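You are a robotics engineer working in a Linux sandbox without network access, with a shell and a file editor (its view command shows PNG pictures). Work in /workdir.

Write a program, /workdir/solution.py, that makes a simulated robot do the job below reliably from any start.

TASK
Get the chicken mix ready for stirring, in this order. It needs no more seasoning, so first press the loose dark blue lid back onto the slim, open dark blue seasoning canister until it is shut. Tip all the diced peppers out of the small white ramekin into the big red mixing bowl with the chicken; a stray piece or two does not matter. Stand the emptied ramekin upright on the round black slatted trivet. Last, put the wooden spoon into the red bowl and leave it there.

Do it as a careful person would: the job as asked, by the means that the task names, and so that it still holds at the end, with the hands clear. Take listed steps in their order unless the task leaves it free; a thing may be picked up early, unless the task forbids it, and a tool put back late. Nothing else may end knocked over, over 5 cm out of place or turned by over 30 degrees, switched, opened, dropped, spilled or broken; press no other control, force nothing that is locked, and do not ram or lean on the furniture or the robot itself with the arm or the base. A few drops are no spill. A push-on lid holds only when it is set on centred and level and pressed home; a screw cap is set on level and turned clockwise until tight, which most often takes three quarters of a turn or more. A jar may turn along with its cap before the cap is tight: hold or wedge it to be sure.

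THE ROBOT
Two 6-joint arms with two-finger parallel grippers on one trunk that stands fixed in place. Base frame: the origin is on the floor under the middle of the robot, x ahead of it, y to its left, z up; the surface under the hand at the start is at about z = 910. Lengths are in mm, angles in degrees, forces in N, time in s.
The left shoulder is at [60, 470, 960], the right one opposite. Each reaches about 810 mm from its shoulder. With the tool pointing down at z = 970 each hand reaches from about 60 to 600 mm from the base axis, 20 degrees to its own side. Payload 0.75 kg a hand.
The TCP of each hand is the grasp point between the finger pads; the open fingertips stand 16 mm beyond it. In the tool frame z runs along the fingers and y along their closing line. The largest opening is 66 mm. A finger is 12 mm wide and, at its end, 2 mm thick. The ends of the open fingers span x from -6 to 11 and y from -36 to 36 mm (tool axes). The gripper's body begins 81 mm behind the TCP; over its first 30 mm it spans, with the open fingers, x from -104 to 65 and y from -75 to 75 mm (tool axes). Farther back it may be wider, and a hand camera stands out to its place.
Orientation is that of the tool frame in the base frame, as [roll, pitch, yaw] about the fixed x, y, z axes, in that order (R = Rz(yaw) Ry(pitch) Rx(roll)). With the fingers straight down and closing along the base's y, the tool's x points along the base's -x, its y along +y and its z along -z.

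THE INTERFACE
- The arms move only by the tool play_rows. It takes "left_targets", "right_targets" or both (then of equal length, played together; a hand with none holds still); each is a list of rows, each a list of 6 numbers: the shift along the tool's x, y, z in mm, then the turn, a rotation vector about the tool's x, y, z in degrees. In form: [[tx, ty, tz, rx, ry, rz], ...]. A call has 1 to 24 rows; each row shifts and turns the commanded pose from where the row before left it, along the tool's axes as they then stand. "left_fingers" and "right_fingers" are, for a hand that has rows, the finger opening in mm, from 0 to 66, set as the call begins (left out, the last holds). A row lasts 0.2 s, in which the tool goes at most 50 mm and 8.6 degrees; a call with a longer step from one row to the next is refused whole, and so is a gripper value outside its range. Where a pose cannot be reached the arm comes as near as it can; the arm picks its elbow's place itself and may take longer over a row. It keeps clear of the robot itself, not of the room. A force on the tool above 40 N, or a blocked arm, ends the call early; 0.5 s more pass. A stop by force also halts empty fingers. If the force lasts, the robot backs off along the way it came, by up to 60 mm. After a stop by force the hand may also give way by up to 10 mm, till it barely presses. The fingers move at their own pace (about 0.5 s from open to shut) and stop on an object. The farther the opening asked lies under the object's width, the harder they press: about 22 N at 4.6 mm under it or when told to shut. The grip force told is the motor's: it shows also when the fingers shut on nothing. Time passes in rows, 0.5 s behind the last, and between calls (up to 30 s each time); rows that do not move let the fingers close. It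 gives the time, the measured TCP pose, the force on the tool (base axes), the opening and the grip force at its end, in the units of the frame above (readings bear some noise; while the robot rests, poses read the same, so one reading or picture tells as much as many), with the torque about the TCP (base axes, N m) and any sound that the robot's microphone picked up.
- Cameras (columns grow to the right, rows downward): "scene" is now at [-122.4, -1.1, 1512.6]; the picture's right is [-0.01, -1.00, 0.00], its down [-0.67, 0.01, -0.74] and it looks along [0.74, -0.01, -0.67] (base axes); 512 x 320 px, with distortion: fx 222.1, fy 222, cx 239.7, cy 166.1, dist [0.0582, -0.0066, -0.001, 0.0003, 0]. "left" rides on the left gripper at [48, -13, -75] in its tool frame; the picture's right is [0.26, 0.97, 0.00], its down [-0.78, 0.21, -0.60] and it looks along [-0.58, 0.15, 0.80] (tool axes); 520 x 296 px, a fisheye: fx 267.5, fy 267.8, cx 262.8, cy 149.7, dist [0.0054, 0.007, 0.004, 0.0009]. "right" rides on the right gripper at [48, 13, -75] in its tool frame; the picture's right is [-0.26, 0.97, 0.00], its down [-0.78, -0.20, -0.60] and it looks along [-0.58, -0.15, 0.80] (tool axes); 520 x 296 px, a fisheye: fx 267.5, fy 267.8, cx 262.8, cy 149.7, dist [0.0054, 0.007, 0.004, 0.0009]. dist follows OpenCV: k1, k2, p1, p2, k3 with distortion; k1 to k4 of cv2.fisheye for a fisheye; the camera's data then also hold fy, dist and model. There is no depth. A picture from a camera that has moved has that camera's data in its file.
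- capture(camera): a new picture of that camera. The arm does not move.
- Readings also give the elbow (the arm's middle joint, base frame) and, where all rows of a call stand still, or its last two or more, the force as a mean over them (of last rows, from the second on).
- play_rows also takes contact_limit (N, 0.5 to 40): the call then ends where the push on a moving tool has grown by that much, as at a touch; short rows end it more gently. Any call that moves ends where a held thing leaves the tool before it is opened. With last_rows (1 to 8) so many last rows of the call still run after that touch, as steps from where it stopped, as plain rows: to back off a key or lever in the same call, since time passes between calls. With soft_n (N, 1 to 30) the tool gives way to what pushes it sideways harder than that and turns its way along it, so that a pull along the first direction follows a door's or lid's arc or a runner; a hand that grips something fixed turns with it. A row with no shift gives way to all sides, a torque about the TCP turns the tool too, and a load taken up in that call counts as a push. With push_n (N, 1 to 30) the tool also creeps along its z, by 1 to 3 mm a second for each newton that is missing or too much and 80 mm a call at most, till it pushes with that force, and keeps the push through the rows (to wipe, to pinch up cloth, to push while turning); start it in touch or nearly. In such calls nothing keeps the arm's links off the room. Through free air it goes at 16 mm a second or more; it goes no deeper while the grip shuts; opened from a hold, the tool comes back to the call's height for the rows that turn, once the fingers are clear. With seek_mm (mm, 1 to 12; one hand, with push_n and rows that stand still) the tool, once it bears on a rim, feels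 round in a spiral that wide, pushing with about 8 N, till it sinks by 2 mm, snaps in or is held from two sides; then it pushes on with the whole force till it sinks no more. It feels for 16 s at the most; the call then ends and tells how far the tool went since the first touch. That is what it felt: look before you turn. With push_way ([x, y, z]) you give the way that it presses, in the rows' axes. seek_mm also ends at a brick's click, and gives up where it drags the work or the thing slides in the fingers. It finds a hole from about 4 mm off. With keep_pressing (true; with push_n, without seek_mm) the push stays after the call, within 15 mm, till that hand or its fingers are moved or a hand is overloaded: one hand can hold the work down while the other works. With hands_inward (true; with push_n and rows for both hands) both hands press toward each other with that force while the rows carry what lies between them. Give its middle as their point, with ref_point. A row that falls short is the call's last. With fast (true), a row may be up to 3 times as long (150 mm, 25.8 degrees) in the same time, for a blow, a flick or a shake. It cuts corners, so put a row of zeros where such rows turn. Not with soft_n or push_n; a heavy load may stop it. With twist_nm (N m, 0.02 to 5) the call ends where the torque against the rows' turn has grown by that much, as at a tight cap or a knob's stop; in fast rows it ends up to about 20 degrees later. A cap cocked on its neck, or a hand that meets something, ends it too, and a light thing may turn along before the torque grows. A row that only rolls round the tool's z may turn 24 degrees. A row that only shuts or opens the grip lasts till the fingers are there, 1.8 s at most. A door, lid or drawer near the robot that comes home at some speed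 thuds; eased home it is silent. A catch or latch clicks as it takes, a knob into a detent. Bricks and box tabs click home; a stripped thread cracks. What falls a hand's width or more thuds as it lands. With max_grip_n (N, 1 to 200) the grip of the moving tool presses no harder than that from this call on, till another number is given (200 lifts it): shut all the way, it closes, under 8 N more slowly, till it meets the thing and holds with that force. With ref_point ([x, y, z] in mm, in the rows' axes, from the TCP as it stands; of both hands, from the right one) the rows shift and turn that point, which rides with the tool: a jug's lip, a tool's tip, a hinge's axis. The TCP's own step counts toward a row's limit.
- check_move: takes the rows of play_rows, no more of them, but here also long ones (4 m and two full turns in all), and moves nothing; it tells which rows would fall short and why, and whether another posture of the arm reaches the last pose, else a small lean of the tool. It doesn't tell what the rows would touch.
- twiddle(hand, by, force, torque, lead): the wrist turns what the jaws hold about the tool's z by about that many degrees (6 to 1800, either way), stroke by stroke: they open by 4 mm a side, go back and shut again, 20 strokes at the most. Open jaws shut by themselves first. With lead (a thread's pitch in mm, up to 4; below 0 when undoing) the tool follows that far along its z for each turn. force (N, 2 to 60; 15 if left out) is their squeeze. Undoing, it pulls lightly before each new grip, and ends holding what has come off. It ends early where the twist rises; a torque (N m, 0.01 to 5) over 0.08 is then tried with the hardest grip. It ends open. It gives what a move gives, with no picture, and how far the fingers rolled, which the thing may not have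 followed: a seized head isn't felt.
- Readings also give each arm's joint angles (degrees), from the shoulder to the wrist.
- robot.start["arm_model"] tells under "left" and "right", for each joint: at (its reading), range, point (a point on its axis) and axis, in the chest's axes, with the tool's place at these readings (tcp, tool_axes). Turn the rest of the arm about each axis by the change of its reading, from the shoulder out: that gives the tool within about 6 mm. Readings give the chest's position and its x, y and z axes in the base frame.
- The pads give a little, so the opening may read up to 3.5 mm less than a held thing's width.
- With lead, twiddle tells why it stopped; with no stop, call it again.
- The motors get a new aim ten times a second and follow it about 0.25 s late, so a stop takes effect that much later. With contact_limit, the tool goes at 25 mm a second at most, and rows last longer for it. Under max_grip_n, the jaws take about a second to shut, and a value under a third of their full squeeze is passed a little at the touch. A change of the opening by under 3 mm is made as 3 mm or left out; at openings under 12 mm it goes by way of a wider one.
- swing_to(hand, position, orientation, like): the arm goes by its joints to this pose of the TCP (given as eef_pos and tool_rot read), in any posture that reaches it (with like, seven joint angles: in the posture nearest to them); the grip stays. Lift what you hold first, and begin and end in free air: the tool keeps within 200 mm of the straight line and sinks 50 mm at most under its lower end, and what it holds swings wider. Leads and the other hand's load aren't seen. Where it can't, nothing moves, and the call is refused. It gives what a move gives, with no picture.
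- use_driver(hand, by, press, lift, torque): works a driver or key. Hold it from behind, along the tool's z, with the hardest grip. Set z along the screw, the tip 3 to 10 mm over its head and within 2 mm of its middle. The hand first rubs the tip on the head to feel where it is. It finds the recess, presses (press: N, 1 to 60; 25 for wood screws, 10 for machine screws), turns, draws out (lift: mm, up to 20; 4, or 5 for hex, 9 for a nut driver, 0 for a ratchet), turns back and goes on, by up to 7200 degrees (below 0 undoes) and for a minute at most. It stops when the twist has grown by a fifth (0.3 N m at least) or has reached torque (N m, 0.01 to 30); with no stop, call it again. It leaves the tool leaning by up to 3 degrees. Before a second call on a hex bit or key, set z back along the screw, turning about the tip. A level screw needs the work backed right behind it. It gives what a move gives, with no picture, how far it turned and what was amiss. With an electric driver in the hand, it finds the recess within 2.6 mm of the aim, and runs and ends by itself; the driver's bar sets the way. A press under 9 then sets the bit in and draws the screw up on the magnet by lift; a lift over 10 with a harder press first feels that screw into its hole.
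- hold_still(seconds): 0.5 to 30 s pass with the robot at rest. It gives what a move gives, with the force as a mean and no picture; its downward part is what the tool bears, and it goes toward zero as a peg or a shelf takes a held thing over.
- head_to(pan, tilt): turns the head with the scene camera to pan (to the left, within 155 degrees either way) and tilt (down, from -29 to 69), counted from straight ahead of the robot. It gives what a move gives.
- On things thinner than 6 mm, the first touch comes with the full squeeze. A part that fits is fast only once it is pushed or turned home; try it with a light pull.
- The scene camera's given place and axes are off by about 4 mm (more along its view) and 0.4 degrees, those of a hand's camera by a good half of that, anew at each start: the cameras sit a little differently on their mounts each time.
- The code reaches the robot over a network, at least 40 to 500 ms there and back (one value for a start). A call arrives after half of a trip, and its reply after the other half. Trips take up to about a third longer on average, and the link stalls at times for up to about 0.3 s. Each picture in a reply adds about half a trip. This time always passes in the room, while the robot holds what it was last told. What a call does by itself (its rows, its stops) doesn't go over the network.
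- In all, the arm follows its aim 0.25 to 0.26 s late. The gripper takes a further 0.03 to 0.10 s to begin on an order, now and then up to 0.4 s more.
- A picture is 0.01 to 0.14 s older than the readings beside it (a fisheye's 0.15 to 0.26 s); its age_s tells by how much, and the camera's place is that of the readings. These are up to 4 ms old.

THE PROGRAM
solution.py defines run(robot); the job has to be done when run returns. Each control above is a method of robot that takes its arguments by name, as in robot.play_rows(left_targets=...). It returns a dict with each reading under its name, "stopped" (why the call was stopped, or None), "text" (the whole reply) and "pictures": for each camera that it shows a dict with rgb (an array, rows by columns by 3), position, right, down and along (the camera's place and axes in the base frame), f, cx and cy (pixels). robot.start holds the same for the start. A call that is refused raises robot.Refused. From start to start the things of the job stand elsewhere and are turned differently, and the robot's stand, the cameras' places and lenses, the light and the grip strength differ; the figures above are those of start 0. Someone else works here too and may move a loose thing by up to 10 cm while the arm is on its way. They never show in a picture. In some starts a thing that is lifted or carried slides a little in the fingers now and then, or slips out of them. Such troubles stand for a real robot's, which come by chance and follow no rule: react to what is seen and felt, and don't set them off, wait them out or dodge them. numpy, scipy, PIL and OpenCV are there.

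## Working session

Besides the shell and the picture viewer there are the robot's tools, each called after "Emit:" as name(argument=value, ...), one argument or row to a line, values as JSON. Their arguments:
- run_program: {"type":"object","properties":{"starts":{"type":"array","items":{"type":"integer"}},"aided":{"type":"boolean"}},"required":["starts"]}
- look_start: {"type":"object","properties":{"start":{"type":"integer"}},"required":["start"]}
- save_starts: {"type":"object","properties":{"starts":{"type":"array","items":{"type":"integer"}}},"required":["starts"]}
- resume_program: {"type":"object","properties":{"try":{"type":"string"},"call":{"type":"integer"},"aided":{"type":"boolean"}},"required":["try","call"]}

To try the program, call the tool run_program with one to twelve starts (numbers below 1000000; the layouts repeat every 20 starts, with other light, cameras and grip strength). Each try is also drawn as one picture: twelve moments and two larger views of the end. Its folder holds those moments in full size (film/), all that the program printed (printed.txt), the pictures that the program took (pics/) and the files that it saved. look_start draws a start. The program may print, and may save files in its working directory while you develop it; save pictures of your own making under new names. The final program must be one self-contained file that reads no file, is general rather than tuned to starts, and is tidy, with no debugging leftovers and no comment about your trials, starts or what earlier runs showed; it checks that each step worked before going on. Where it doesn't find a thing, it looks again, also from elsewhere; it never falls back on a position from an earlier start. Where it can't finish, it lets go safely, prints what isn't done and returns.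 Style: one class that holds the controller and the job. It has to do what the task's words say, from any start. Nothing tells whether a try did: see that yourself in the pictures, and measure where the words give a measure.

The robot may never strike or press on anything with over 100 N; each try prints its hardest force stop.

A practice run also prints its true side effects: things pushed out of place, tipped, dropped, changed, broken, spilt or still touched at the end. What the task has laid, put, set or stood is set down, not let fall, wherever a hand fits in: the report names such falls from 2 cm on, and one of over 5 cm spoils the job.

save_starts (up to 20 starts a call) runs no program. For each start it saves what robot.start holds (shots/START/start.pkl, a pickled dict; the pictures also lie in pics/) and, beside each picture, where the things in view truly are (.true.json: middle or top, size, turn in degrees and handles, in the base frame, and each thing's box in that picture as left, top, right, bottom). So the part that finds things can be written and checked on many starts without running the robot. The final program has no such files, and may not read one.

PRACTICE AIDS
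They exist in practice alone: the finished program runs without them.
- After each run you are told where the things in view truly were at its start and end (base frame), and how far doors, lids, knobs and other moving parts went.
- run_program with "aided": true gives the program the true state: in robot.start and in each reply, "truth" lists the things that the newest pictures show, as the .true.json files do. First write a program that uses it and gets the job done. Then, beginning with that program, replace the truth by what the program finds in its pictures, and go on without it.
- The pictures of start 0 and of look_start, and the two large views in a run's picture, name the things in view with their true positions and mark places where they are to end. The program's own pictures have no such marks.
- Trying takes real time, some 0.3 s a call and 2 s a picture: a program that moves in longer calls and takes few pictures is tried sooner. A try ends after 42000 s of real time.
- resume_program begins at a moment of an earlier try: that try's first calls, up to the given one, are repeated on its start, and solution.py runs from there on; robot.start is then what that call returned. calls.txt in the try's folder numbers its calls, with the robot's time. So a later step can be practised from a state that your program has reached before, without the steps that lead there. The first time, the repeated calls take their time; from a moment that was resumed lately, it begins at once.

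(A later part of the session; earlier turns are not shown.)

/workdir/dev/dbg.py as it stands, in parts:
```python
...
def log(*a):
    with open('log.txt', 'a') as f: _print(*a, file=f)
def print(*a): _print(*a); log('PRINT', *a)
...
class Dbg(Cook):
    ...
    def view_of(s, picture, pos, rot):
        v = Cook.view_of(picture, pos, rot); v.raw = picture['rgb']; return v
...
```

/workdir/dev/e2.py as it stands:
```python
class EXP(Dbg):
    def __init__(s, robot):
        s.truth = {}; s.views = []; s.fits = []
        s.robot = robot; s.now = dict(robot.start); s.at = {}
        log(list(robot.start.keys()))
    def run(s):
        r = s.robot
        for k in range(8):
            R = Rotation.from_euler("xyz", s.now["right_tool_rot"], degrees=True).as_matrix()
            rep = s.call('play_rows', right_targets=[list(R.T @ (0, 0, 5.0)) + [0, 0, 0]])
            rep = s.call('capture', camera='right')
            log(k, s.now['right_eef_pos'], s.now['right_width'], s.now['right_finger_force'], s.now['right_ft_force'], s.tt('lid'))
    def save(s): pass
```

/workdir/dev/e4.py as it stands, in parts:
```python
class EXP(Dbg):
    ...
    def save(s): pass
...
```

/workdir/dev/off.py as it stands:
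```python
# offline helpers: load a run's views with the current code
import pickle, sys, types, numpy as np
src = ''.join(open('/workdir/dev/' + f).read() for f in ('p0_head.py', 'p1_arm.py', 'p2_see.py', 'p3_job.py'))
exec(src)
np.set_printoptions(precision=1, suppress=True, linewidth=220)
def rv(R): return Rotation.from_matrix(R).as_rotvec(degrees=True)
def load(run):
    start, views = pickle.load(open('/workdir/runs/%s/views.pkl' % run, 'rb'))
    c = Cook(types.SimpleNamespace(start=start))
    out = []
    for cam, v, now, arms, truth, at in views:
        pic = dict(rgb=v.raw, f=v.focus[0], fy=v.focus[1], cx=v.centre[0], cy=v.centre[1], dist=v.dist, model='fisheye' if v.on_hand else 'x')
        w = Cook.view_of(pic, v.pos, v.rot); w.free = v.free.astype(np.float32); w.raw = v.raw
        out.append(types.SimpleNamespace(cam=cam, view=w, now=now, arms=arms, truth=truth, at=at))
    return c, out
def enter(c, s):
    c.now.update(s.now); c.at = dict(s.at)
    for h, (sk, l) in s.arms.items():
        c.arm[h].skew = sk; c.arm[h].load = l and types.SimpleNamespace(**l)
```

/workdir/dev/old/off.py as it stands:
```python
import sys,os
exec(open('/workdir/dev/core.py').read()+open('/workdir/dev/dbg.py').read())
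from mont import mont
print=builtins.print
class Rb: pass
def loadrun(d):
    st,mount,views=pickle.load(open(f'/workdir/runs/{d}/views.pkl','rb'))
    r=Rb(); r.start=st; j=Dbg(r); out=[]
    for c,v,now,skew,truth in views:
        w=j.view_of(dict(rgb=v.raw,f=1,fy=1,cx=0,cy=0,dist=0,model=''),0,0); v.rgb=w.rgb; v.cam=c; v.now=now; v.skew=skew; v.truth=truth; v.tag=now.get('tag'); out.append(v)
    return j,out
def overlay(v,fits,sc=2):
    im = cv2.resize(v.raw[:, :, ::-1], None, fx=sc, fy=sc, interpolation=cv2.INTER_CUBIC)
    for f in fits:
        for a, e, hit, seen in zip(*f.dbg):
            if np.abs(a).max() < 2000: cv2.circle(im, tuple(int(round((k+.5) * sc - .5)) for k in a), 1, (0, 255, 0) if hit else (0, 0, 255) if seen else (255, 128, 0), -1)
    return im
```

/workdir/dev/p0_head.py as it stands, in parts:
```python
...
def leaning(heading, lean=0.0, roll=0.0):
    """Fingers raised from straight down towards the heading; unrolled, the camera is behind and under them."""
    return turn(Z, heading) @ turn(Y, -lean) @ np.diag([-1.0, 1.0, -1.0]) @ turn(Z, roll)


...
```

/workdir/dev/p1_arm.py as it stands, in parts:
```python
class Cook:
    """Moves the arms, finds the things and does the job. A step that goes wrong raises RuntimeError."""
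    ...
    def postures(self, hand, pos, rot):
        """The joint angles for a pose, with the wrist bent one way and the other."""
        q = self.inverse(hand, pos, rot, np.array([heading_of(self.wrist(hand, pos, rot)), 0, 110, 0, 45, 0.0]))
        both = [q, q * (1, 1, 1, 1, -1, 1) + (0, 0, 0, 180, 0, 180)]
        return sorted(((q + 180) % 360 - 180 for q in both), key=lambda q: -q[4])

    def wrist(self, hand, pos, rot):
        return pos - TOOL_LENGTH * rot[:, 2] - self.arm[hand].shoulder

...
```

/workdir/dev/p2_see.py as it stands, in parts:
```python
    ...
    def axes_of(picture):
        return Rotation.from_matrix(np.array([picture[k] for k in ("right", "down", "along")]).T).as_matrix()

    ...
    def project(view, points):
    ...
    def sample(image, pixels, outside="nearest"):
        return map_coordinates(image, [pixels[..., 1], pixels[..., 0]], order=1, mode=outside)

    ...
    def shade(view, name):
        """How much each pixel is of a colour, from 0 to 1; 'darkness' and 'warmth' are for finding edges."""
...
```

View /workdir/start0/pics/000_scene.png

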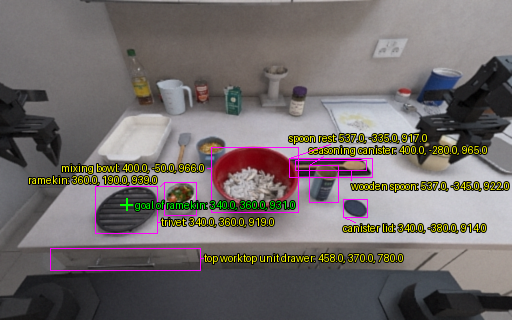

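```bash
cd /workdir/dev/old; for f in k1.py k2.py k3.py t2.py t3.py t4.py t5.py e1.py e2.py; do echo "#### $f"; cat $f | cut -c1-200; done | head -220
```

```text
#### k1.py
from off import *
exec(open('common.py').read())
j,vs=loadrun('011_start0')
for v in vs[::2]: print(np.array(v.now['right_eef_pos']), np.array(v.now['right_joint angles']))
import json
L={}
for s in range(20):
    t={x['name']:np.array(x['centre']) for x in json.load(open(f'../shots/{s}/pics/000_scene.true.json'))['things']}
    L[s]=tuple(t['mixing bowl'][:2]-[400,-50])
print(L)
print(j.arm['right'].points, j.arm['right'].axes, j.arm['right'].tcp)
#### k2.py
from off import *
np.set_printoptions(precision=0)
j,_=loadrun('011_start0')
def posture(hand,pos,rot):
    arm=j.arm[hand]; wrist=pos-200*rot[:,2]-arm.points[1]
    q=j.inverse(hand,pos,rot,np.array([heading_of(wrist),0,110,0,45,0.]))
    if q[4]<0: q=q*[1,1,1,1,-1,1]+[0,0,0,180,0,180]
    q=(q+180)%360-180
    return q,np.linalg.norm(wrist)
def hand(az,lean,roll): return turn(Z,az)@turn(Y,-lean)@upright(0)@turn(Z,roll)
for d in ((0,0),(0,100),(50,-50),(100,100)):
    D=np.array([*d,0.]); print('layout',d)
    for az in (-95,-10):
      for s in (1,-1):
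        side=flat(az+90)*s   # from pinch to ramekin centre
        out=[]
        R=hand(az,47,180)
        out.append(posture('left',np.array([360,190,960.])+D-47*side,R))
        for roll,lean in ((0,47),(45,58),(90,70),(135,85),(180,97)):
            R=hand(az,lean,180)@turn(Z,roll*-s)
            c=R@hand(az,47,180).T@(47*side)
            out.append(posture('left',np.array([400,-50,1110.])+D-c*[1,1,0],R))
            if roll==90: cz=c[2]
        out.append(posture('left',np.array([340,360,978.])+D-47*side,hand(az,47,180)))
        print(az,s,'cz %.0f'%cz,' '.join('%s%d'%(q[3:],w) for q,w in out), out[-1][0][:3])
#### k3.py
from off import *
import itertools
j,_=loadrun('011_start0')
sh=j.arm['right'].points[1]
def dist(p,R): return np.linalg.norm(p-200*R[:,2]-sh)
for d in ((0,0),(0,100),(50,-50),(50,0),(100,100)):
    D=np.array([*d,0.]); tip=np.array([537,-494.5,920])+D; S=turn(Z,-90); bowl=np.array([400,-50,975.])+D
    res=[]
    for g,lam,rho in itertools.product((125,160,200),(-15,0,15,30,40),(0,10,20,30)):
        G=turn(X,rho)@turn(Y,-lam)@upright(0)
        if (S@G)[0,2]<0: G=turn(X,-rho)@turn(Y,-lam)@upright(0)
        d1=dist(tip-g*S[:,0],S@G)
        if d1>590: continue
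        for phi,de in itertools.product(range(-180,180,15),(-30,-15,0,15,30)):
            Q=turn(Z,phi)@turn(Y,17)@turn(X,de)
            d2=dist(bowl+50*flat(phi)-g*Q[:,0],Q@G)
            res.append((max(d1,d2,570)+.1*(abs(lam)+abs(rho)+2*abs(de))+.05*(g-125),g,lam,rho,phi,de,round(d1),round(d2)))
    res.sort(); print(d); [print('  ',r[1:]) for r in res[:4]]
#### t2.py
from base import *; from kin import *
st,log=pickle.load(open('../runs/003_start4/log.pkl','rb'))
K=Kin(st['arm_model']['right'])
np.set_printoptions(precision=2)
for i,r in enumerate(log):
    if 'cmd' not in r: continue
    h,p,R=r['cmd']; q=np.array(r['right_joint angles'])[[0,1,3,4,5,6]]
    pm=np.array(r['right_eef_pos']);Rr=Rm(r['right_tool_rot'])
    qm=K.ik(pm,Rr,q);qc=K.ik(p,R,q)
    if (i<45 or 77<i<124) and (i%2 or i>110 or i<10): print(i,round(r['t'],1),p,'err',np.round(pm-p,1),'qerr',qc-qm,'F',r['right_ft_force'], 'dq',np.round(abs(qm-q).max(),2))
print(K.pt,K.ax,K.at)
#### t3.py
from geo import *; from mont import mont
np.set_printoptions(precision=2,suppress=True)
ims=[]
def tool_cam(r,h):
    c=Cam(r['pictures'][h]); st=r.get('state',r)
    R=Rm(st[h+'_tool_rot']);p=np.array(st[h+'_eef_pos'])
    c.p=R.T@(c.p-p); c.R=R.T@c.R; return c
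for i in range(0,20,3):
    s=pickle.load(open(f'../shots/{i}/start.pkl','rb'))
    for h in ('right','left'):
        c=tool_cam(s,h); print(i,h,c.p,c.R[:,0],c.R[:,2])
st,log=pickle.load(open('../runs/003_start4/log.pkl','rb'))
caps=[r for r in log if r['pictures']]
c=tool_cam(st,'right');print(c.p, caps[0].keys(), caps[0]['text'])
def ony(uv,y):
    d=c.rays(np.array(uv)/1.5-.17);return c.p+d*(y-c.p[1])/d[1]
for uv in [(275,166),(288,195),(257,440),(150,285),(72,290),(55,335)]: print(uv,ony(uv,-33))
for uv in [(523,105),(526,141),(655,420)]: print(uv,ony(uv,33))
print([r['state']['right_width'] for r in caps])
im=c.rgb[:,:,::-1]
ims=[cv2.resize(im[90:150,150:220],None,fx=8,fy=8,interpolation=cv2.INTER_CUBIC),cv2.resize(im[55:115,330:400],None,fx=8,fy=8,interpolation=cv2.INTER_CUBIC)]
im=cv2.imread('../runs/002_start0/pics/004_right.png');ims.append(cv2.resize(im[45:175,210:360],None,fx=4,fy=4,interpolation=cv2.INTER_CUBIC))
im=cv2.imread('../runs/002_start0/pics/008_right.png');ims.append(cv2.resize(im[20:180,220:370],None,fx=3.5,fy=3.5,interpolation=cv2.INTER_CUBIC))
mont(ims,'m.png',1,2)
#### t4.py
from base import *; from kin import *
st,log=pickle.load(open('../runs/003_start4/log.pkl','rb'))
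K=Kin(st['arm_model']['right'])
np.set_printoptions(precision=2)
E=[];T=[]
for i,r in enumerate(log[:-4]):
    if 'cmd' not in r: continue
    h,p,R=r['cmd']; q=np.array(r['right_joint angles'])[[0,1,3,4,5,6]]
    pm=np.array(r['right_eef_pos']);Rr=Rm(r['right_tool_rot'])
    qm=K.ik(pm,Rr,q);qc=K.ik(p,R,q)
    J=K.fk(qm,True)[2].copy(); J[:3]*=180/np.pi/1000
    T.append(J.T@np.r_[r['right_ft_force'],r['right_torque']]);E.append(qc-qm)
E=np.array(E);T=np.array(T)
from plot import plot
P=[]
for j in range(6):
    k=np.polyfit(E[:,j],-T[:,j],1);print(j,k,np.corrcoef(E[:,j],-T[:,j])[0,1])
    P.append([E[:,j],-T[:,j]/T[:,j].std()*E[:,j].std()])
plot(P)
#### t5.py
# finger outline from many start pictures
from geo import *; from mont import mont
from scipy.optimize import least_squares
from scipy.ndimage import map_coordinates, gaussian_filter
np.set_printoptions(precision=2,suppress=True,linewidth=160)
def tool_cam(r,h):
    c=Cam(r['pictures'][h]); st=r.get('state',r)
    R=Rm(st[h+'_tool_rot']);p=np.array(st[h+'_eef_pos'])
    c.p=R.T@(c.p-p); c.R=R.T@c.R; c.w=st[h+'_width']; return c
cams=[];grp=[]
for i in range(20):
    s=pickle.load(open(f'../shots/{i}/start.pkl','rb'))
    for h in ('right','left'): cams.append(tool_cam(s,h));grp.append(len(grp))
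st,log=pickle.load(open('../runs/003_start4/log.pkl','rb'))
for r in [r for r in log if r['pictures']][:3]:
    c=tool_cam(r,'right');c.p=cams[8].p;c.R=cams[8].R;cams.append(c);grp.append(8)
# g: xa, xb, zt, front x at z=-30, back x at z=-15, back y at tip, back y at z=-15, gap
g0=np.array([10,0,16,-6,18,1.5,9,0.,16,0,0])
def segs(g,w):
    out=[]
    for s in (-1,1):
        y=s*(w/2+g[7])
        A=np.array([g[0],y,g[2]]);Bp=np.array([g[1],y+s*g[10],g[8]]);C=np.array([g[3],y+s*g[9],-30])
        A2=np.array([g[0],y+s*g[5],g[2]]);D=np.array([g[4],y+s*g[6],-15])
        inside=np.array([5,y,0])
        for P,Q,lo,hi,n in ((A,Bp,.2,.8,8),(Bp,C,.08,.9,14),(A2,D,.12,.9,14)):
            t=np.linspace(lo,hi,n)[:,None];out.append((P+t*(Q-P),np.tile((Q-P)/np.linalg.norm(Q-P),(n,1)),np.tile(inside,(n,1))))
    return [np.vstack(x) for x in zip(*out)]
def pj(c,d,P): return c.pix((P-c.p-d[:3])@c.R@Rot.from_rotvec(d[3:],degrees=True).as_matrix())
def meas(c,d,g,rng):
    P,T,I=segs(g,c.w);u=pj(c,d,P);t=pj(c,d,P+.5*T)-u;t/=np.linalg.norm(t,axis=1)[:,None];n=np.stack([-t[:,1],t[:,0]],1)
    n*=np.sign(((u-pj(c,d,I))*n).sum(1))[:,None]
    L=gaussian_filter(c.rgb.mean(2),.7);s=np.arange(-rng,rng+.01,.25)
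    q=u[:,None]+n[:,None]*s[None,:,None];v=map_coordinates(L,[q[...,1],q[...,0]],order=1,mode='nearest')
    G=gaussian_filter(v,(0,2),order=(0,1));k=G.argmax(1)
    return u+n*s[k][:,None],n,G.max(1)>2
g=g0;D=np.zeros((40,6))
for rng in (12,6,3,3):
    M=[meas(c,D[k],g,rng) for c,k in zip(cams,grp)]
    def res(x):
        g=x[:11];D=x[11:].reshape(-1,6)
        r=[((pj(c,D[k],segs(g,c.w)[0])-m[0])*m[1]).sum(1)*m[2] for c,k,m in zip(cams,grp,M)]
        return np.r_[np.concatenate(r)/.3,(D/[1.6,1.6,2.2,.15,.15,.15]).ravel(),(g-g0)/[5,5,2,5,8,1,5,2,3,3,1]]
    from scipy.sparse import lil_matrix
    n=72;S=lil_matrix((len(cams)*n+251,251));S[:,:11]=1
    for i,k in enumerate(grp):S[i*n:i*n+n,11+6*k:17+6*k]=1
    for k in range(240):S[len(cams)*n+k,11+k]=1
    o=least_squares(res,np.r_[g,D.ravel()],loss='soft_l1',jac_sparsity=S,max_nfev=40,x_scale='jac');g=o.x[:11];D=o.x[11:].reshape(-1,6)
    print(g,np.median(abs(o.fun[:len(cams)*n]))*.3,D.mean(0),D.std(0))
print(np.array([cams[k].p+D[k,:3] for k in range(0,40,2)]).T)
print(D[::2].mean(0),D[1::2].mean(0))
print(np.mean([o.fun[i*n:i*n+n] for i in range(0,40,2)],0)*.3)

ims=[]
for i in (0,1,8,9,40,42):
    c=cams[i];im=cv2.resize(c.rgb[:,:,::-1],None,fx=1.5,fy=1.5,interpolation=cv2.INTER_CUBIC)
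    draw(im,pj(c,D[grp[i]],segs(g,c.w)[0]),1.5);draw(im,pj(c,0*D[grp[i]],segs(g,c.w)[0]),1.5,(0,0,255));ims.append(im)
mont(ims,'m.png',1,2)
#### e1.py

def run(robot):
    j = Dbg(robot); h = 'right'
    print('mount', j.mount[h][0])
    lid = j.T('canister lid'); lid[2] = 910; can = j.T('seasoning canister'); can[2] = 910
    lid0 = lid.copy(); can0 = can.copy()
    hd = 0; R = upright(hd); fw = flat(hd)
    for up in (110, 60, 35):
        p = lid - 24 * fw + up * Z
        j.move(h, p, R); j.settle(h, p, R, 1.5)
        v = j.look(h)
        f = j.fit(v, j.lid_outline, lid, np.eye(3), [10, 10, 10, 3, 3, .01], (20, 12, 6, 3, 2) if up == 110 else (8, 5, 3, 2))
        lid = j.level(h, f); j.show(v, [f], 'lid')
        print('lid', lid - lid0, 'skew', rv(j.skew[h]), 'match %.2f rms %.2f' % (f.match, f.rms), f.error * 10, j.tries)
    p = lid - 24 * fw + (TIP + 6) * Z
    j.move(h, p, R); e = j.settle(h, p, R); j.st(h, 'low %.1f %d' % (e, j.tries))
    v = j.look(h); f = j.fit(v, j.lid_outline, lid, np.eye(3), [10, 10, 10, 1, 1, .01], (8, 5, 3, 2)); lid = j.level(h, f); j.show(v, [f], 'lid')
    print('lid', lid - lid0, 'skew', rv(j.skew[h]), 'match %.2f rms %.2f' % (f.match, f.rms))
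    p = lid - 22 * fw + (TIP + 1.0) * Z
    e = j.settle(h, p, R); j.st(h, 'down %.1f %d' % (e, j.tries))
    p = lid - 11 * fw + (TIP + 1.0) * Z
    e = j.settle(h, p, R); j.st(h, 'slid %.1f %d' % (e, j.tries))
    def inhand(tag):
        v = j.look(h); P, Q = j.pose(h)
        f = j.fit(v, j.lid_outline, P + Q @ inhand.c, Q @ inhand.r, [5, 5, 5, 5, 5, .01], (10, 5, 3, 2)); j.show(v, [f], tag)
        inhand.c = Q.T @ (f.pos - P); inhand.r = Q.T @ f.rot
        print(tag, 'in hand', inhand.c, 'up', inhand.r[:, 2] * 57.3, 'match %.2f' % f.match, 'w', j.now[h + '_width'], 'g', j.now[h + '_finger_force'], 'true', j.T('canister lid'), j.truth['canister l
    inhand.c = np.array([-14, 0, TIP + 1]); inhand.r = np.diag([-1., 1, -1])
    inhand('slid')
    j.play(h, [j.aim[h]], fingers=0, rest=5, max_grip_n=8); j.st(h, 'shut'); inhand('shut')
    j.move(h, p + 40 * Z, R, step=8); j.st(h, 'lift'); inhand('lift')
    j.call('hold_still', seconds=15); inhand('wait')
    j.move(h, p + 160 * Z, R); inhand('high')
    p = can - 15 * fw + (CAN_H + TIP + 50) * Z
    j.move(h, p, R); j.settle(h, p, R, 1.5); inhand('over')
    j.call('hold_still', seconds=15); inhand('wait')
    j.save()
#### e2.py

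def run(robot):
    j = Dbg(robot); h = 'right'
    lid = j.T('canister lid'); lid[2] = 910; can = j.T('seasoning canister'); can[2] = 910
    ram = j.T('ramekin'); ram[2] = 910; triv = j.T('trivet'); triv[2] = 910; bowl = j.T('mixing bowl'); bowl[2] = 910
    R = upright(0)
    def shots(h, c, offs, R):
        for o in offs:
```

```bash
cd /workdir; python3 - <<'E'
import pickle,numpy as np
s=pickle.load(open('shots/0/start.pkl','rb'))
print(s['arm_model']['right'])
from PIL import Image
im=Image.open('shots/0/pics/000_scene.png').convert('RGB'); im.crop((200,150,512,320)).resize((1248,680),Image.BICUBIC).save('dev/m.png')
E
```

```text
{'at': [0.05, -19.27, 0.0, 90.79, 0.05, 108.93, 0.17], 'range': [[-175.0, 175.0], [-104.0, 70.0], [0.0, 0.0], [2.0, 178.0], [-175.0, 175.0], [-105.0, 126.0], [-175.0, 175.0]], 'point': [[60.0, -470.0, -48.1], [60.0, -470.0, 0.0], [60.0, -470.0, 0.0], [17.2, -470.0, 302.8], [206.9, -469.9, 366.3], [301.7, -469.8, 398.0], [300.9, -469.7, 293.2]], 'axis': [[0.0, 0.0, 1.0], [-0.0008, 1.0, 0.0], [0.0, 0.0, 0.0], [-0.0008, 1.0, 0.0], [0.9484, 0.0008, 0.3171], [-0.0011, 1.0, 0.0009], [-0.0078, 0.0009, -1.0]], 'slides': [False, False, False, False, False, False, False], 'tcp': [300.2, -469.6, 198.2], 'tool_axes': [[-1.0, 0.0027, 0.007], [0.0027, 1.0, 0.0009], [-0.007, 0.0009, -1.0]]}
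```

View /workdir/dev/m.png

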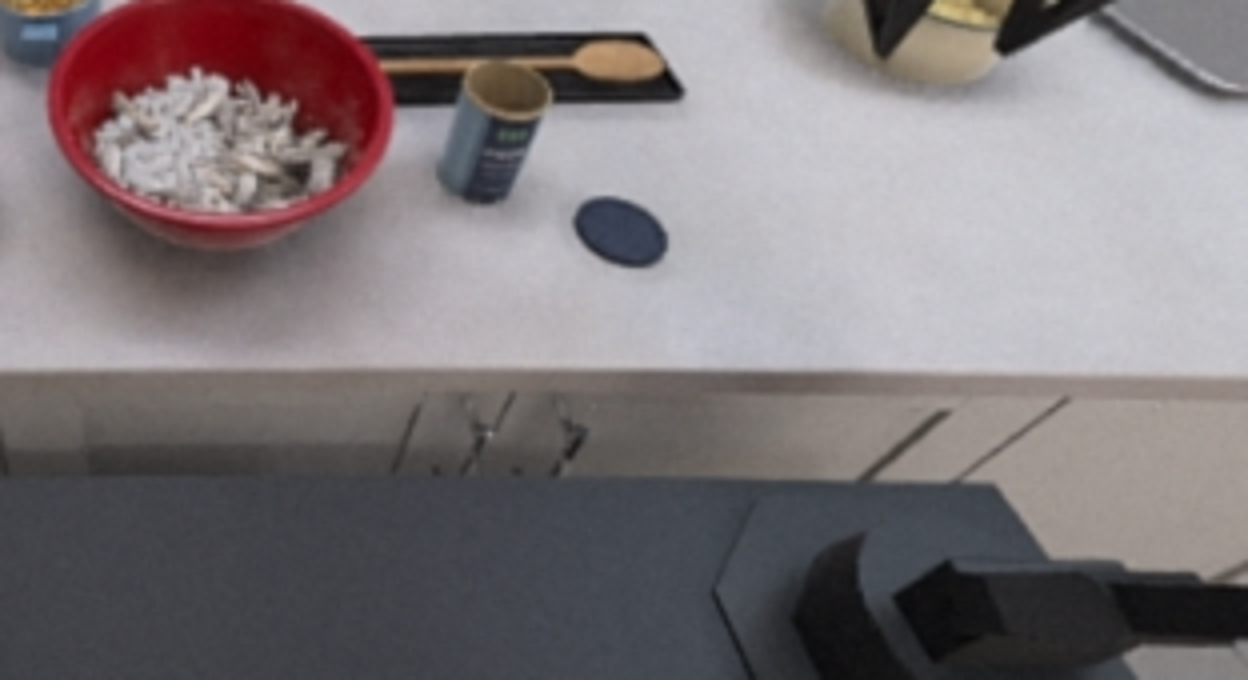

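```bash
cd /workdir/dev; cat > t_edge.py <<'E'
exec(open('off.py').read())
from scipy.optimize import least_squares
def start(i):
    s=pickle.load(open('/workdir/shots/%d/start.pkl'%i,'rb')); c=Cook(types.SimpleNamespace(start=s)); p=s['pictures']['scene']
    return c, c.view_of(p,np.array(p['position']),c.axes_of(p))
if __name__=='__main__':
  c,v=start(0)
  def back(uv,z): return least_squares(lambda x:c.project(v,np.array([*x,z]))-uv,[200,-200]).x
  for uv in ((200,371),(620,373),(1000,378)): print('edge',back(np.array(uv)/4+(200,150)-.4,910), [back(np.array((uv[0],uv[1]+22))/4+(200,150)-.4,z) for z in (880,870)])
  for uv in ((100,478),(700,482),(995,487),(715,595),(755,498)): print('plate',[back(np.array(uv)/4+(200,150)-.4,z) for z in (833,)])
  hand='right'; c.at=dict(canister=np.array([400,-280,910.]),bowl=np.array([400,-50,910.]))
  for ex in (205,255,305):
   for y in (-380,-320,-260,-200,-140):
    out=[]
    for hd in (-20,0,20,40):
      for roll in (90,-90):
        rot=leaning(hd,80,roll); pos=np.array([ex-10,y,913.])-18*rot[:,2]
        if rot[2,1]<0: continue
        w=c.wrist(hand,pos,rot); q=c.postures(hand,pos,rot)
        out.append('hd%d span%d %s'%(hd,np.linalg.norm(w),q[0].round().astype(int)))
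    print(ex,y,*out)
  print(leaning(0,80,90))
E
python3 t_edge.py
```

```text
edge [213.9 -34.5] [array([212.9, -35.3]), array([218.2, -35.8])]
edge [ 211.5 -337.3] [array([ 210.6, -346.9]), array([ 215.9, -352.3])]
edge [ 210.3 -597. ] [array([ 209.7, -614.5]), array([ 215. , -624.2])]
plate [array([172.1,  40.3])]
plate [array([ 168.6, -402.8])]
plate [array([ 168.3, -609.3])]
plate [array([  95.1, -377.2])]
plate [array([ 157.9, -436.4])]
205 -380 hd-20 span176 [112  10 157 -47  88 -99] hd0 span120 [131   7 168 -48  83 -93] hd20 span69 [166   8 178 -35  75 -87] hd40 span56 [-121    9 -179   20   71  -93]
205 -320 hd-20 span233 [ 107   15  146  -52   92 -105] hd0 span170 [ 118   10  159  -61   85 -100] hd20 span101 [131   7 172 -69  80 -91] hd40 span32 [ 157   18 -175  -68   70  -68]
205 -260 hd-20 span291 [ 103   20  134  -56   95 -112] hd0 span224 [ 111   14  148  -67   87 -107] hd20 span152 [116   9 162 -83  81 -99] hd40 span78 [ 112    7  176 -109   81  -87]
205 -200 hd-20 span350 [ 101   26  121  -58   97 -118] hd0 span281 [ 106   19  136  -71   88 -114] hd20 span207 [ 109   13  151  -89   80 -106] hd40 span135 [ 102    8  165 -116   77  -96]
205 -140 hd-20 span409 [  99   33  106  -61  100 -125] hd0 span339 [ 104   25  123  -73   88 -121] hd20 span265 [ 104   18  139  -91   79 -113] hd40 span194 [  99   12  154 -118   73 -103]
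255 -380 hd-20 span164 [  96   10  160  -63   85 -100] hd0 span95 [108   7 173 -72  80 -90] hd20 span25 [ 134   26 -173  -74   69  -58] hd40 span52 [ -66   10 -179   76   77 -101]
255 -320 hd-20 span224 [  94   14  148  -64   88 -106] hd0 span153 [101   9 162 -78  82 -99] hd20 span78 [102   7 176 -99  80 -87] hd40 span25 [  30   25 -174  170  111  -95]
255 -260 hd-20 span284 [  93   20  135  -65   90 -113] hd0 span212 [  98   13  150  -80   83 -107] hd20 span137 [  97    8  165 -102   78  -97] hd40 span75 [  74    7  177 -147   83  -88]
255 -200 hd-20 span344 [  93   26  122  -66   93 -120] hd0 span271 [  96   18  138  -80   83 -114] hd20 span197 [  95   12  153 -102   76 -105] hd40 span134 [  81    8  166 -138   75  -94]
255 -140 hd-20 span403 [  92   32  108  -66   96 -127] hd0 span331 [  95   24  125  -81   84 -121] hd20 span257 [  94   17  141 -102   75 -112] hd40 span193 [  84   12  154 -134   70 -100]
305 -380 hd-20 span167 [  78   10  159  -80   82 -101] hd0 span92 [  77    7  174 -103   80  -90] hd20 span38 [  26   15 -176 -174   98  -88] hd40 span85 [-34   7 175 106  80 -92]
305 -320 hd-20 span226 [  81   14  147  -76   84 -108] hd0 span151 [ 82   9 162 -96  79 -99] hd20 span84 [  66    7  175 -134   82  -88] hd40 span72 [ 10   7 178 150  84 -93]
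305 -260 hd-20 span285 [  83   20  135  -74   86 -115] hd0 span211 [  84   13  150  -93   79 -107] hd20 span140 [  76    8  164 -123   76  -96] hd40 span101 [  45    7  172 -175   79  -90]
305 -200 hd-20 span345 [  84   26  122  -73   89 -121] hd0 span271 [  86   18  138  -90   79 -114] hd20 span199 [  80   12  153 -117   73 -104] hd40 span150 [  62    9  163 -157   72  -93]
305 -140 hd-20 span405 [  85   33  107  -72   92 -128] hd0 span330 [  86   24  125  -88   80 -121] hd20 span259 [  83   17  141 -112   71 -111] hd40 span204 [  70   13  152 -148   67  -98]
[[-0.   0.2  1. ]
 [ 1.   0.   0. ]
 [-0.   1.  -0.2]]
```

```bash
cd /workdir/dev; cat > t_edge2.py <<'E'
from t_edge import *
import json
def profile(c,v,y0,xs,z=910):
    ys=y0+np.arange(-120,121,8.)
    g=np.stack(np.broadcast_arrays(xs[None],ys[:,None],z),-1)
    return np.median(np.log(-c.sample(c.shade(v,'darkness'),c.project(v,g))+.02),0)
xs=np.arange(140,400,1.)
for i in range(0,60,1):
    c,v=start(i); t={x['name']:np.array(x['centre']) for x in json.load(open(f'../shots/{i}/pics/000_scene.true.json'))['things']}
    d=t['mixing bowl'][:2]-[400,-50]
    p=profile(c,v,-300+d[1],xs); r=gaussian_filter1d(p,2,order=1)*10
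    pk=[(int(xs[k]-d[0]),round(r[k],2)) for k in range(1,len(r)-1) if r[k]>r[k-1] and r[k]>=r[k+1] and r[k]>.05]
    print(i,d,[(a,float(b)) for a,b in pk])
E
python3 t_edge2.py
```

```text
0 [0. 0.] [(142, 0.07000000029802322), (162, 0.07999999821186066), (198, 0.11999999731779099), (214, 0.550000011920929), (373, 0.07999999821186066)]
1 [0. 0.] [(148, 0.6100000143051147), (170, 0.05999999865889549), (225, 0.7099999785423279), (387, 0.1599999964237213)]
2 [  0. 100.] [(151, 0.38999998569488525), (165, 0.05999999865889549), (172, 0.14000000059604645), (227, 0.7300000190734863), (390, 0.10999999940395355)]
3 [0. 0.] [(146, 0.11999999731779099), (168, 0.07000000029802322), (206, 0.07000000029802322), (221, 0.8600000143051147), (385, 0.05999999865889549)]
4 [0. 0.] [(143, 0.5899999737739563), (187, 0.05999999865889549), (199, 0.10000000149011612), (218, 0.5099999904632568), (378, 0.07000000029802322)]
5 [ 0. 50.] [(150, 0.46000000834465027), (166, 0.07999999821186066), (170, 0.07999999821186066), (187, 0.07999999821186066), (204, 0.07000000029802322), (211, 0.10000000149011612), (227, 0.44999998807907104), (390, 0.07000000029802322)]
6 [0. 0.] [(142, 0.07000000029802322), (151, 0.07000000029802322), (160, 0.12999999523162842), (200, 0.10999999940395355), (215, 0.6700000166893005), (371, 0.05000000074505806)]
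7 [0. 0.] [(142, 0.4300000071525574), (202, 0.09000000357627869), (217, 0.5699999928474426), (376, 0.07000000029802322)]
8 [0. 0.] [(148, 1.149999976158142), (193, 0.05000000074505806), (206, 0.07000000029802322), (225, 0.47999998927116394), (389, 0.07999999821186066)]
9 [ 0. 50.] [(149, 0.7200000286102295), (167, 0.10999999940395355), (211, 0.18000000715255737), (228, 0.25999999046325684), (389, 0.07000000029802322)]
10 [0. 0.] [(150, 0.46000000834465027), (169, 0.10999999940395355), (209, 0.11999999731779099), (226, 0.6000000238418579), (387, 0.11999999731779099)]
11 [0. 0.] [(142, 0.4699999988079071), (160, 0.12999999523162842), (173, 0.05999999865889549), (201, 0.10000000149011612), (216, 0.5299999713897705), (373, 0.07999999821186066)]
12 [0. 0.] [(149, 0.49000000953674316), (172, 0.09000000357627869), (209, 0.15000000596046448), (225, 0.6299999952316284), (382, 0.05999999865889549)]
13 [0. 0.] [(144, 0.6399999856948853), (170, 0.05999999865889549), (202, 0.23000000417232513), (219, 0.4099999964237213), (383, 0.07999999821186066)]
14 [  0. -50.] [(143, 0.5400000214576721), (168, 0.05999999865889549), (221, 0.8299999833106995), (380, 0.07000000029802322)]
15 [100. 100.] [(55, 0.49000000953674316), (80, 0.05000000074505806), (232, 0.41999998688697815)]
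16 [50.  0.] [(99, 0.6600000262260437), (226, 0.49000000953674316)]
17 [ 50. -50.] [(93, 1.100000023841858), (219, 0.6600000262260437)]
18 [0. 0.] [(150, 0.3100000023841858), (166, 0.11999999731779099), (175, 0.09000000357627869), (225, 0.7900000214576721), (383, 0.07000000029802322), (387, 0.09000000357627869)]
19 [  0. 100.] [(144, 0.9200000166893005), (164, 0.20999999344348907), (172, 0.10999999940395355), (221, 0.38999998569488525), (385, 0.07000000029802322)]
20 [0. 0.] [(146, 0.10000000149011612), (165, 0.09000000357627869), (208, 0.09000000357627869), (223, 0.8500000238418579), (386, 0.07000000029802322)]
21 [0. 0.] [(142, 0.8899999856948853), (197, 0.11999999731779099), (217, 0.5600000023841858), (382, 0.07999999821186066)]
22 [  0. 100.] [(145, 0.3700000047683716), (157, 0.07000000029802322), (165, 0.2199999988079071), (176, 0.07000000029802322), (188, 0.07000000029802322), (205, 0.07999999821186066), (220, 0.5), (380, 0.07999999821186066)]
23 [0. 0.] [(149, 0.4699999988079071), (208, 0.12999999523162842), (226, 0.699999988079071), (387, 0.05000000074505806)]
24 [0. 0.] [(142, 0.3499999940395355), (164, 0.05999999865889549), (199, 0.07999999821186066), (214, 0.4399999976158142), (376, 0.07000000029802322)]
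25 [ 0. 50.] [(143, 0.30000001192092896), (155, 0.05000000074505806), (166, 0.07000000029802322), (183, 0.07000000029802322), (203, 0.05999999865889549), (219, 0.699999988079071)]
26 [0. 0.] [(143, 0.8199999928474426), (203, 0.12999999523162842), (222, 0.44999998807907104), (384, 0.10000000149011612)]
27 [0. 0.] [(149, 0.5600000023841858), (174, 0.05999999865889549), (208, 0.14000000059604645), (227, 0.6600000262260437), (390, 0.09000000357627869)]
28 [0. 0.] [(145, 0.36000001430511475), (167, 0.14000000059604645), (206, 0.10999999940395355), (222, 0.5400000214576721)]
29 [ 0. 50.] [(144, 0.6200000047683716), (178, 0.05999999865889549), (203, 0.3199999928474426), (220, 0.5199999809265137), (383, 0.07999999821186066)]
30 [0. 0.] [(158, 0.09000000357627869), (214, 0.6000000238418579), (372, 0.07999999821186066)]
31 [0. 0.] [(146, 0.33000001311302185), (206, 0.30000001192092896), (225, 0.44999998807907104), (388, 0.10000000149011612)]
32 [0. 0.] [(142, 0.12999999523162842), (161, 0.07000000029802322), (167, 0.10000000149011612), (187, 0.05999999865889549), (201, 0.09000000357627869), (216, 0.7799999713897705), (379, 0.07000000029802322)]
33 [0. 0.] [(146, 0.8700000047683716), (203, 0.1599999964237213), (223, 0.6299999952316284), (384, 0.07999999821186066)]
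34 [  0. -50.] [(150, 0.7699999809265137), (211, 0.12999999523162842), (227, 0.6499999761581421)]
35 [100. 100.] [(51, 1.0399999618530273), (227, 0.49000000953674316)]
36 [50.  0.] [(97, 1.0700000524520874), (183, 0.05000000074505806), (202, 0.09000000357627869), (224, 0.4399999976158142)]
37 [ 50. -50.] [(92, 0.12999999523162842), (158, 0.05999999865889549), (168, 0.07000000029802322), (178, 0.05999999865889549), (187, 0.07000000029802322), (192, 0.10999999940395355), (212, 0.3799999952316284)]
38 [0. 0.] [(151, 0.4099999964237213), (176, 0.07999999821186066), (206, 0.07999999821186066), (212, 0.14000000059604645), (230, 0.5)]
39 [  0. 100.] [(150, 0.25), (171, 0.20999999344348907), (224, 0.4099999964237213), (384, 0.07000000029802322)]
40 [0. 0.] [(147, 0.23000000417232513), (169, 0.1599999964237213), (206, 0.10999999940395355), (223, 0.6299999952316284), (386, 0.05999999865889549)]
41 [0. 0.] [(142, 0.3499999940395355), (163, 0.17000000178813934), (173, 0.07999999821186066), (186, 0.07000000029802322), (201, 0.10000000149011612), (216, 0.5), (378, 0.07999999821186066)]
42 [  0. 100.] [(142, 0.3499999940395355), (163, 0.17000000178813934), (171, 0.05999999865889549), (217, 0.5699999928474426), (378, 0.10000000149011612)]
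43 [0. 0.] [(143, 0.5199999809265137), (166, 0.05999999865889549), (199, 0.07000000029802322), (221, 0.6200000047683716)]
44 [0. 0.] [(145, 0.6800000071525574), (207, 0.07999999821186066), (222, 0.8399999737739563), (381, 0.10999999940395355), (385, 0.10999999940395355)]
45 [ 0. 50.] [(147, 0.3799999952316284), (163, 0.10999999940395355), (184, 0.07000000029802322), (206, 0.11999999731779099), (223, 0.5400000214576721), (383, 0.07999999821186066)]
46 [0. 0.] [(148, 0.3799999952316284), (163, 0.07999999821186066), (170, 0.15000000596046448), (209, 0.10999999940395355), (223, 0.6299999952316284), (385, 0.11999999731779099)]
47 [0. 0.] [(158, 0.12999999523162842), (213, 0.5799999833106995), (375, 0.11999999731779099)]
48 [0. 0.] [(147, 0.47999998927116394), (167, 0.15000000596046448), (206, 0.15000000596046448), (222, 0.5), (385, 0.05999999865889549)]
49 [ 0. 50.] [(146, 0.25), (168, 0.1899999976158142), (180, 0.07999999821186066), (188, 0.07999999821186066), (221, 0.5899999737739563)]
50 [0. 0.] [(156, 0.12999999523162842), (212, 0.7900000214576721), (373, 0.10999999940395355)]
51 [0. 0.] [(145, 0.4000000059604645), (168, 0.07000000029802322), (200, 0.05000000074505806), (220, 0.7900000214576721), (381, 0.05999999865889549)]
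52 [0. 0.] [(143, 0.38999998569488525), (161, 0.12999999523162842), (176, 0.07999999821186066), (195, 0.05999999865889549), (202, 0.07000000029802322), (218, 0.6499999761581421), (381, 0.10000000149011612)]
53 [0. 0.] [(146, 0.5699999928474426), (165, 0.12999999523162842), (188, 0.07000000029802322), (194, 0.07999999821186066), (209, 0.09000000357627869), (224, 0.44999998807907104), (388, 0.05999999865889549)]
54 [  0. -50.] [(150, 0.46000000834465027), (176, 0.07999999821186066), (227, 0.9100000262260437), (390, 0.11999999731779099)]
55 [100. 100.] [(47, 0.6100000143051147), (224, 0.7099999785423279)]
56 [50.  0.] [(160, 0.25999999046325684), (174, 0.10999999940395355), (181, 0.07000000029802322), (192, 0.05000000074505806), (207, 0.4099999964237213)]
57 [ 50. -50.] [(93, 1.4900000095367432), (174, 0.07999999821186066), (219, 0.6100000143051147)]
58 [0. 0.] [(144, 0.27000001072883606), (166, 0.10999999940395355), (204, 0.11999999731779099), (220, 0.7200000286102295), (381, 0.09000000357627869)]
59 [  0. 100.] [(148, 0.33000001311302185), (168, 0.25), (180, 0.10000000149011612), (226, 0.5699999928474426), (389, 0.07999999821186066)]
```

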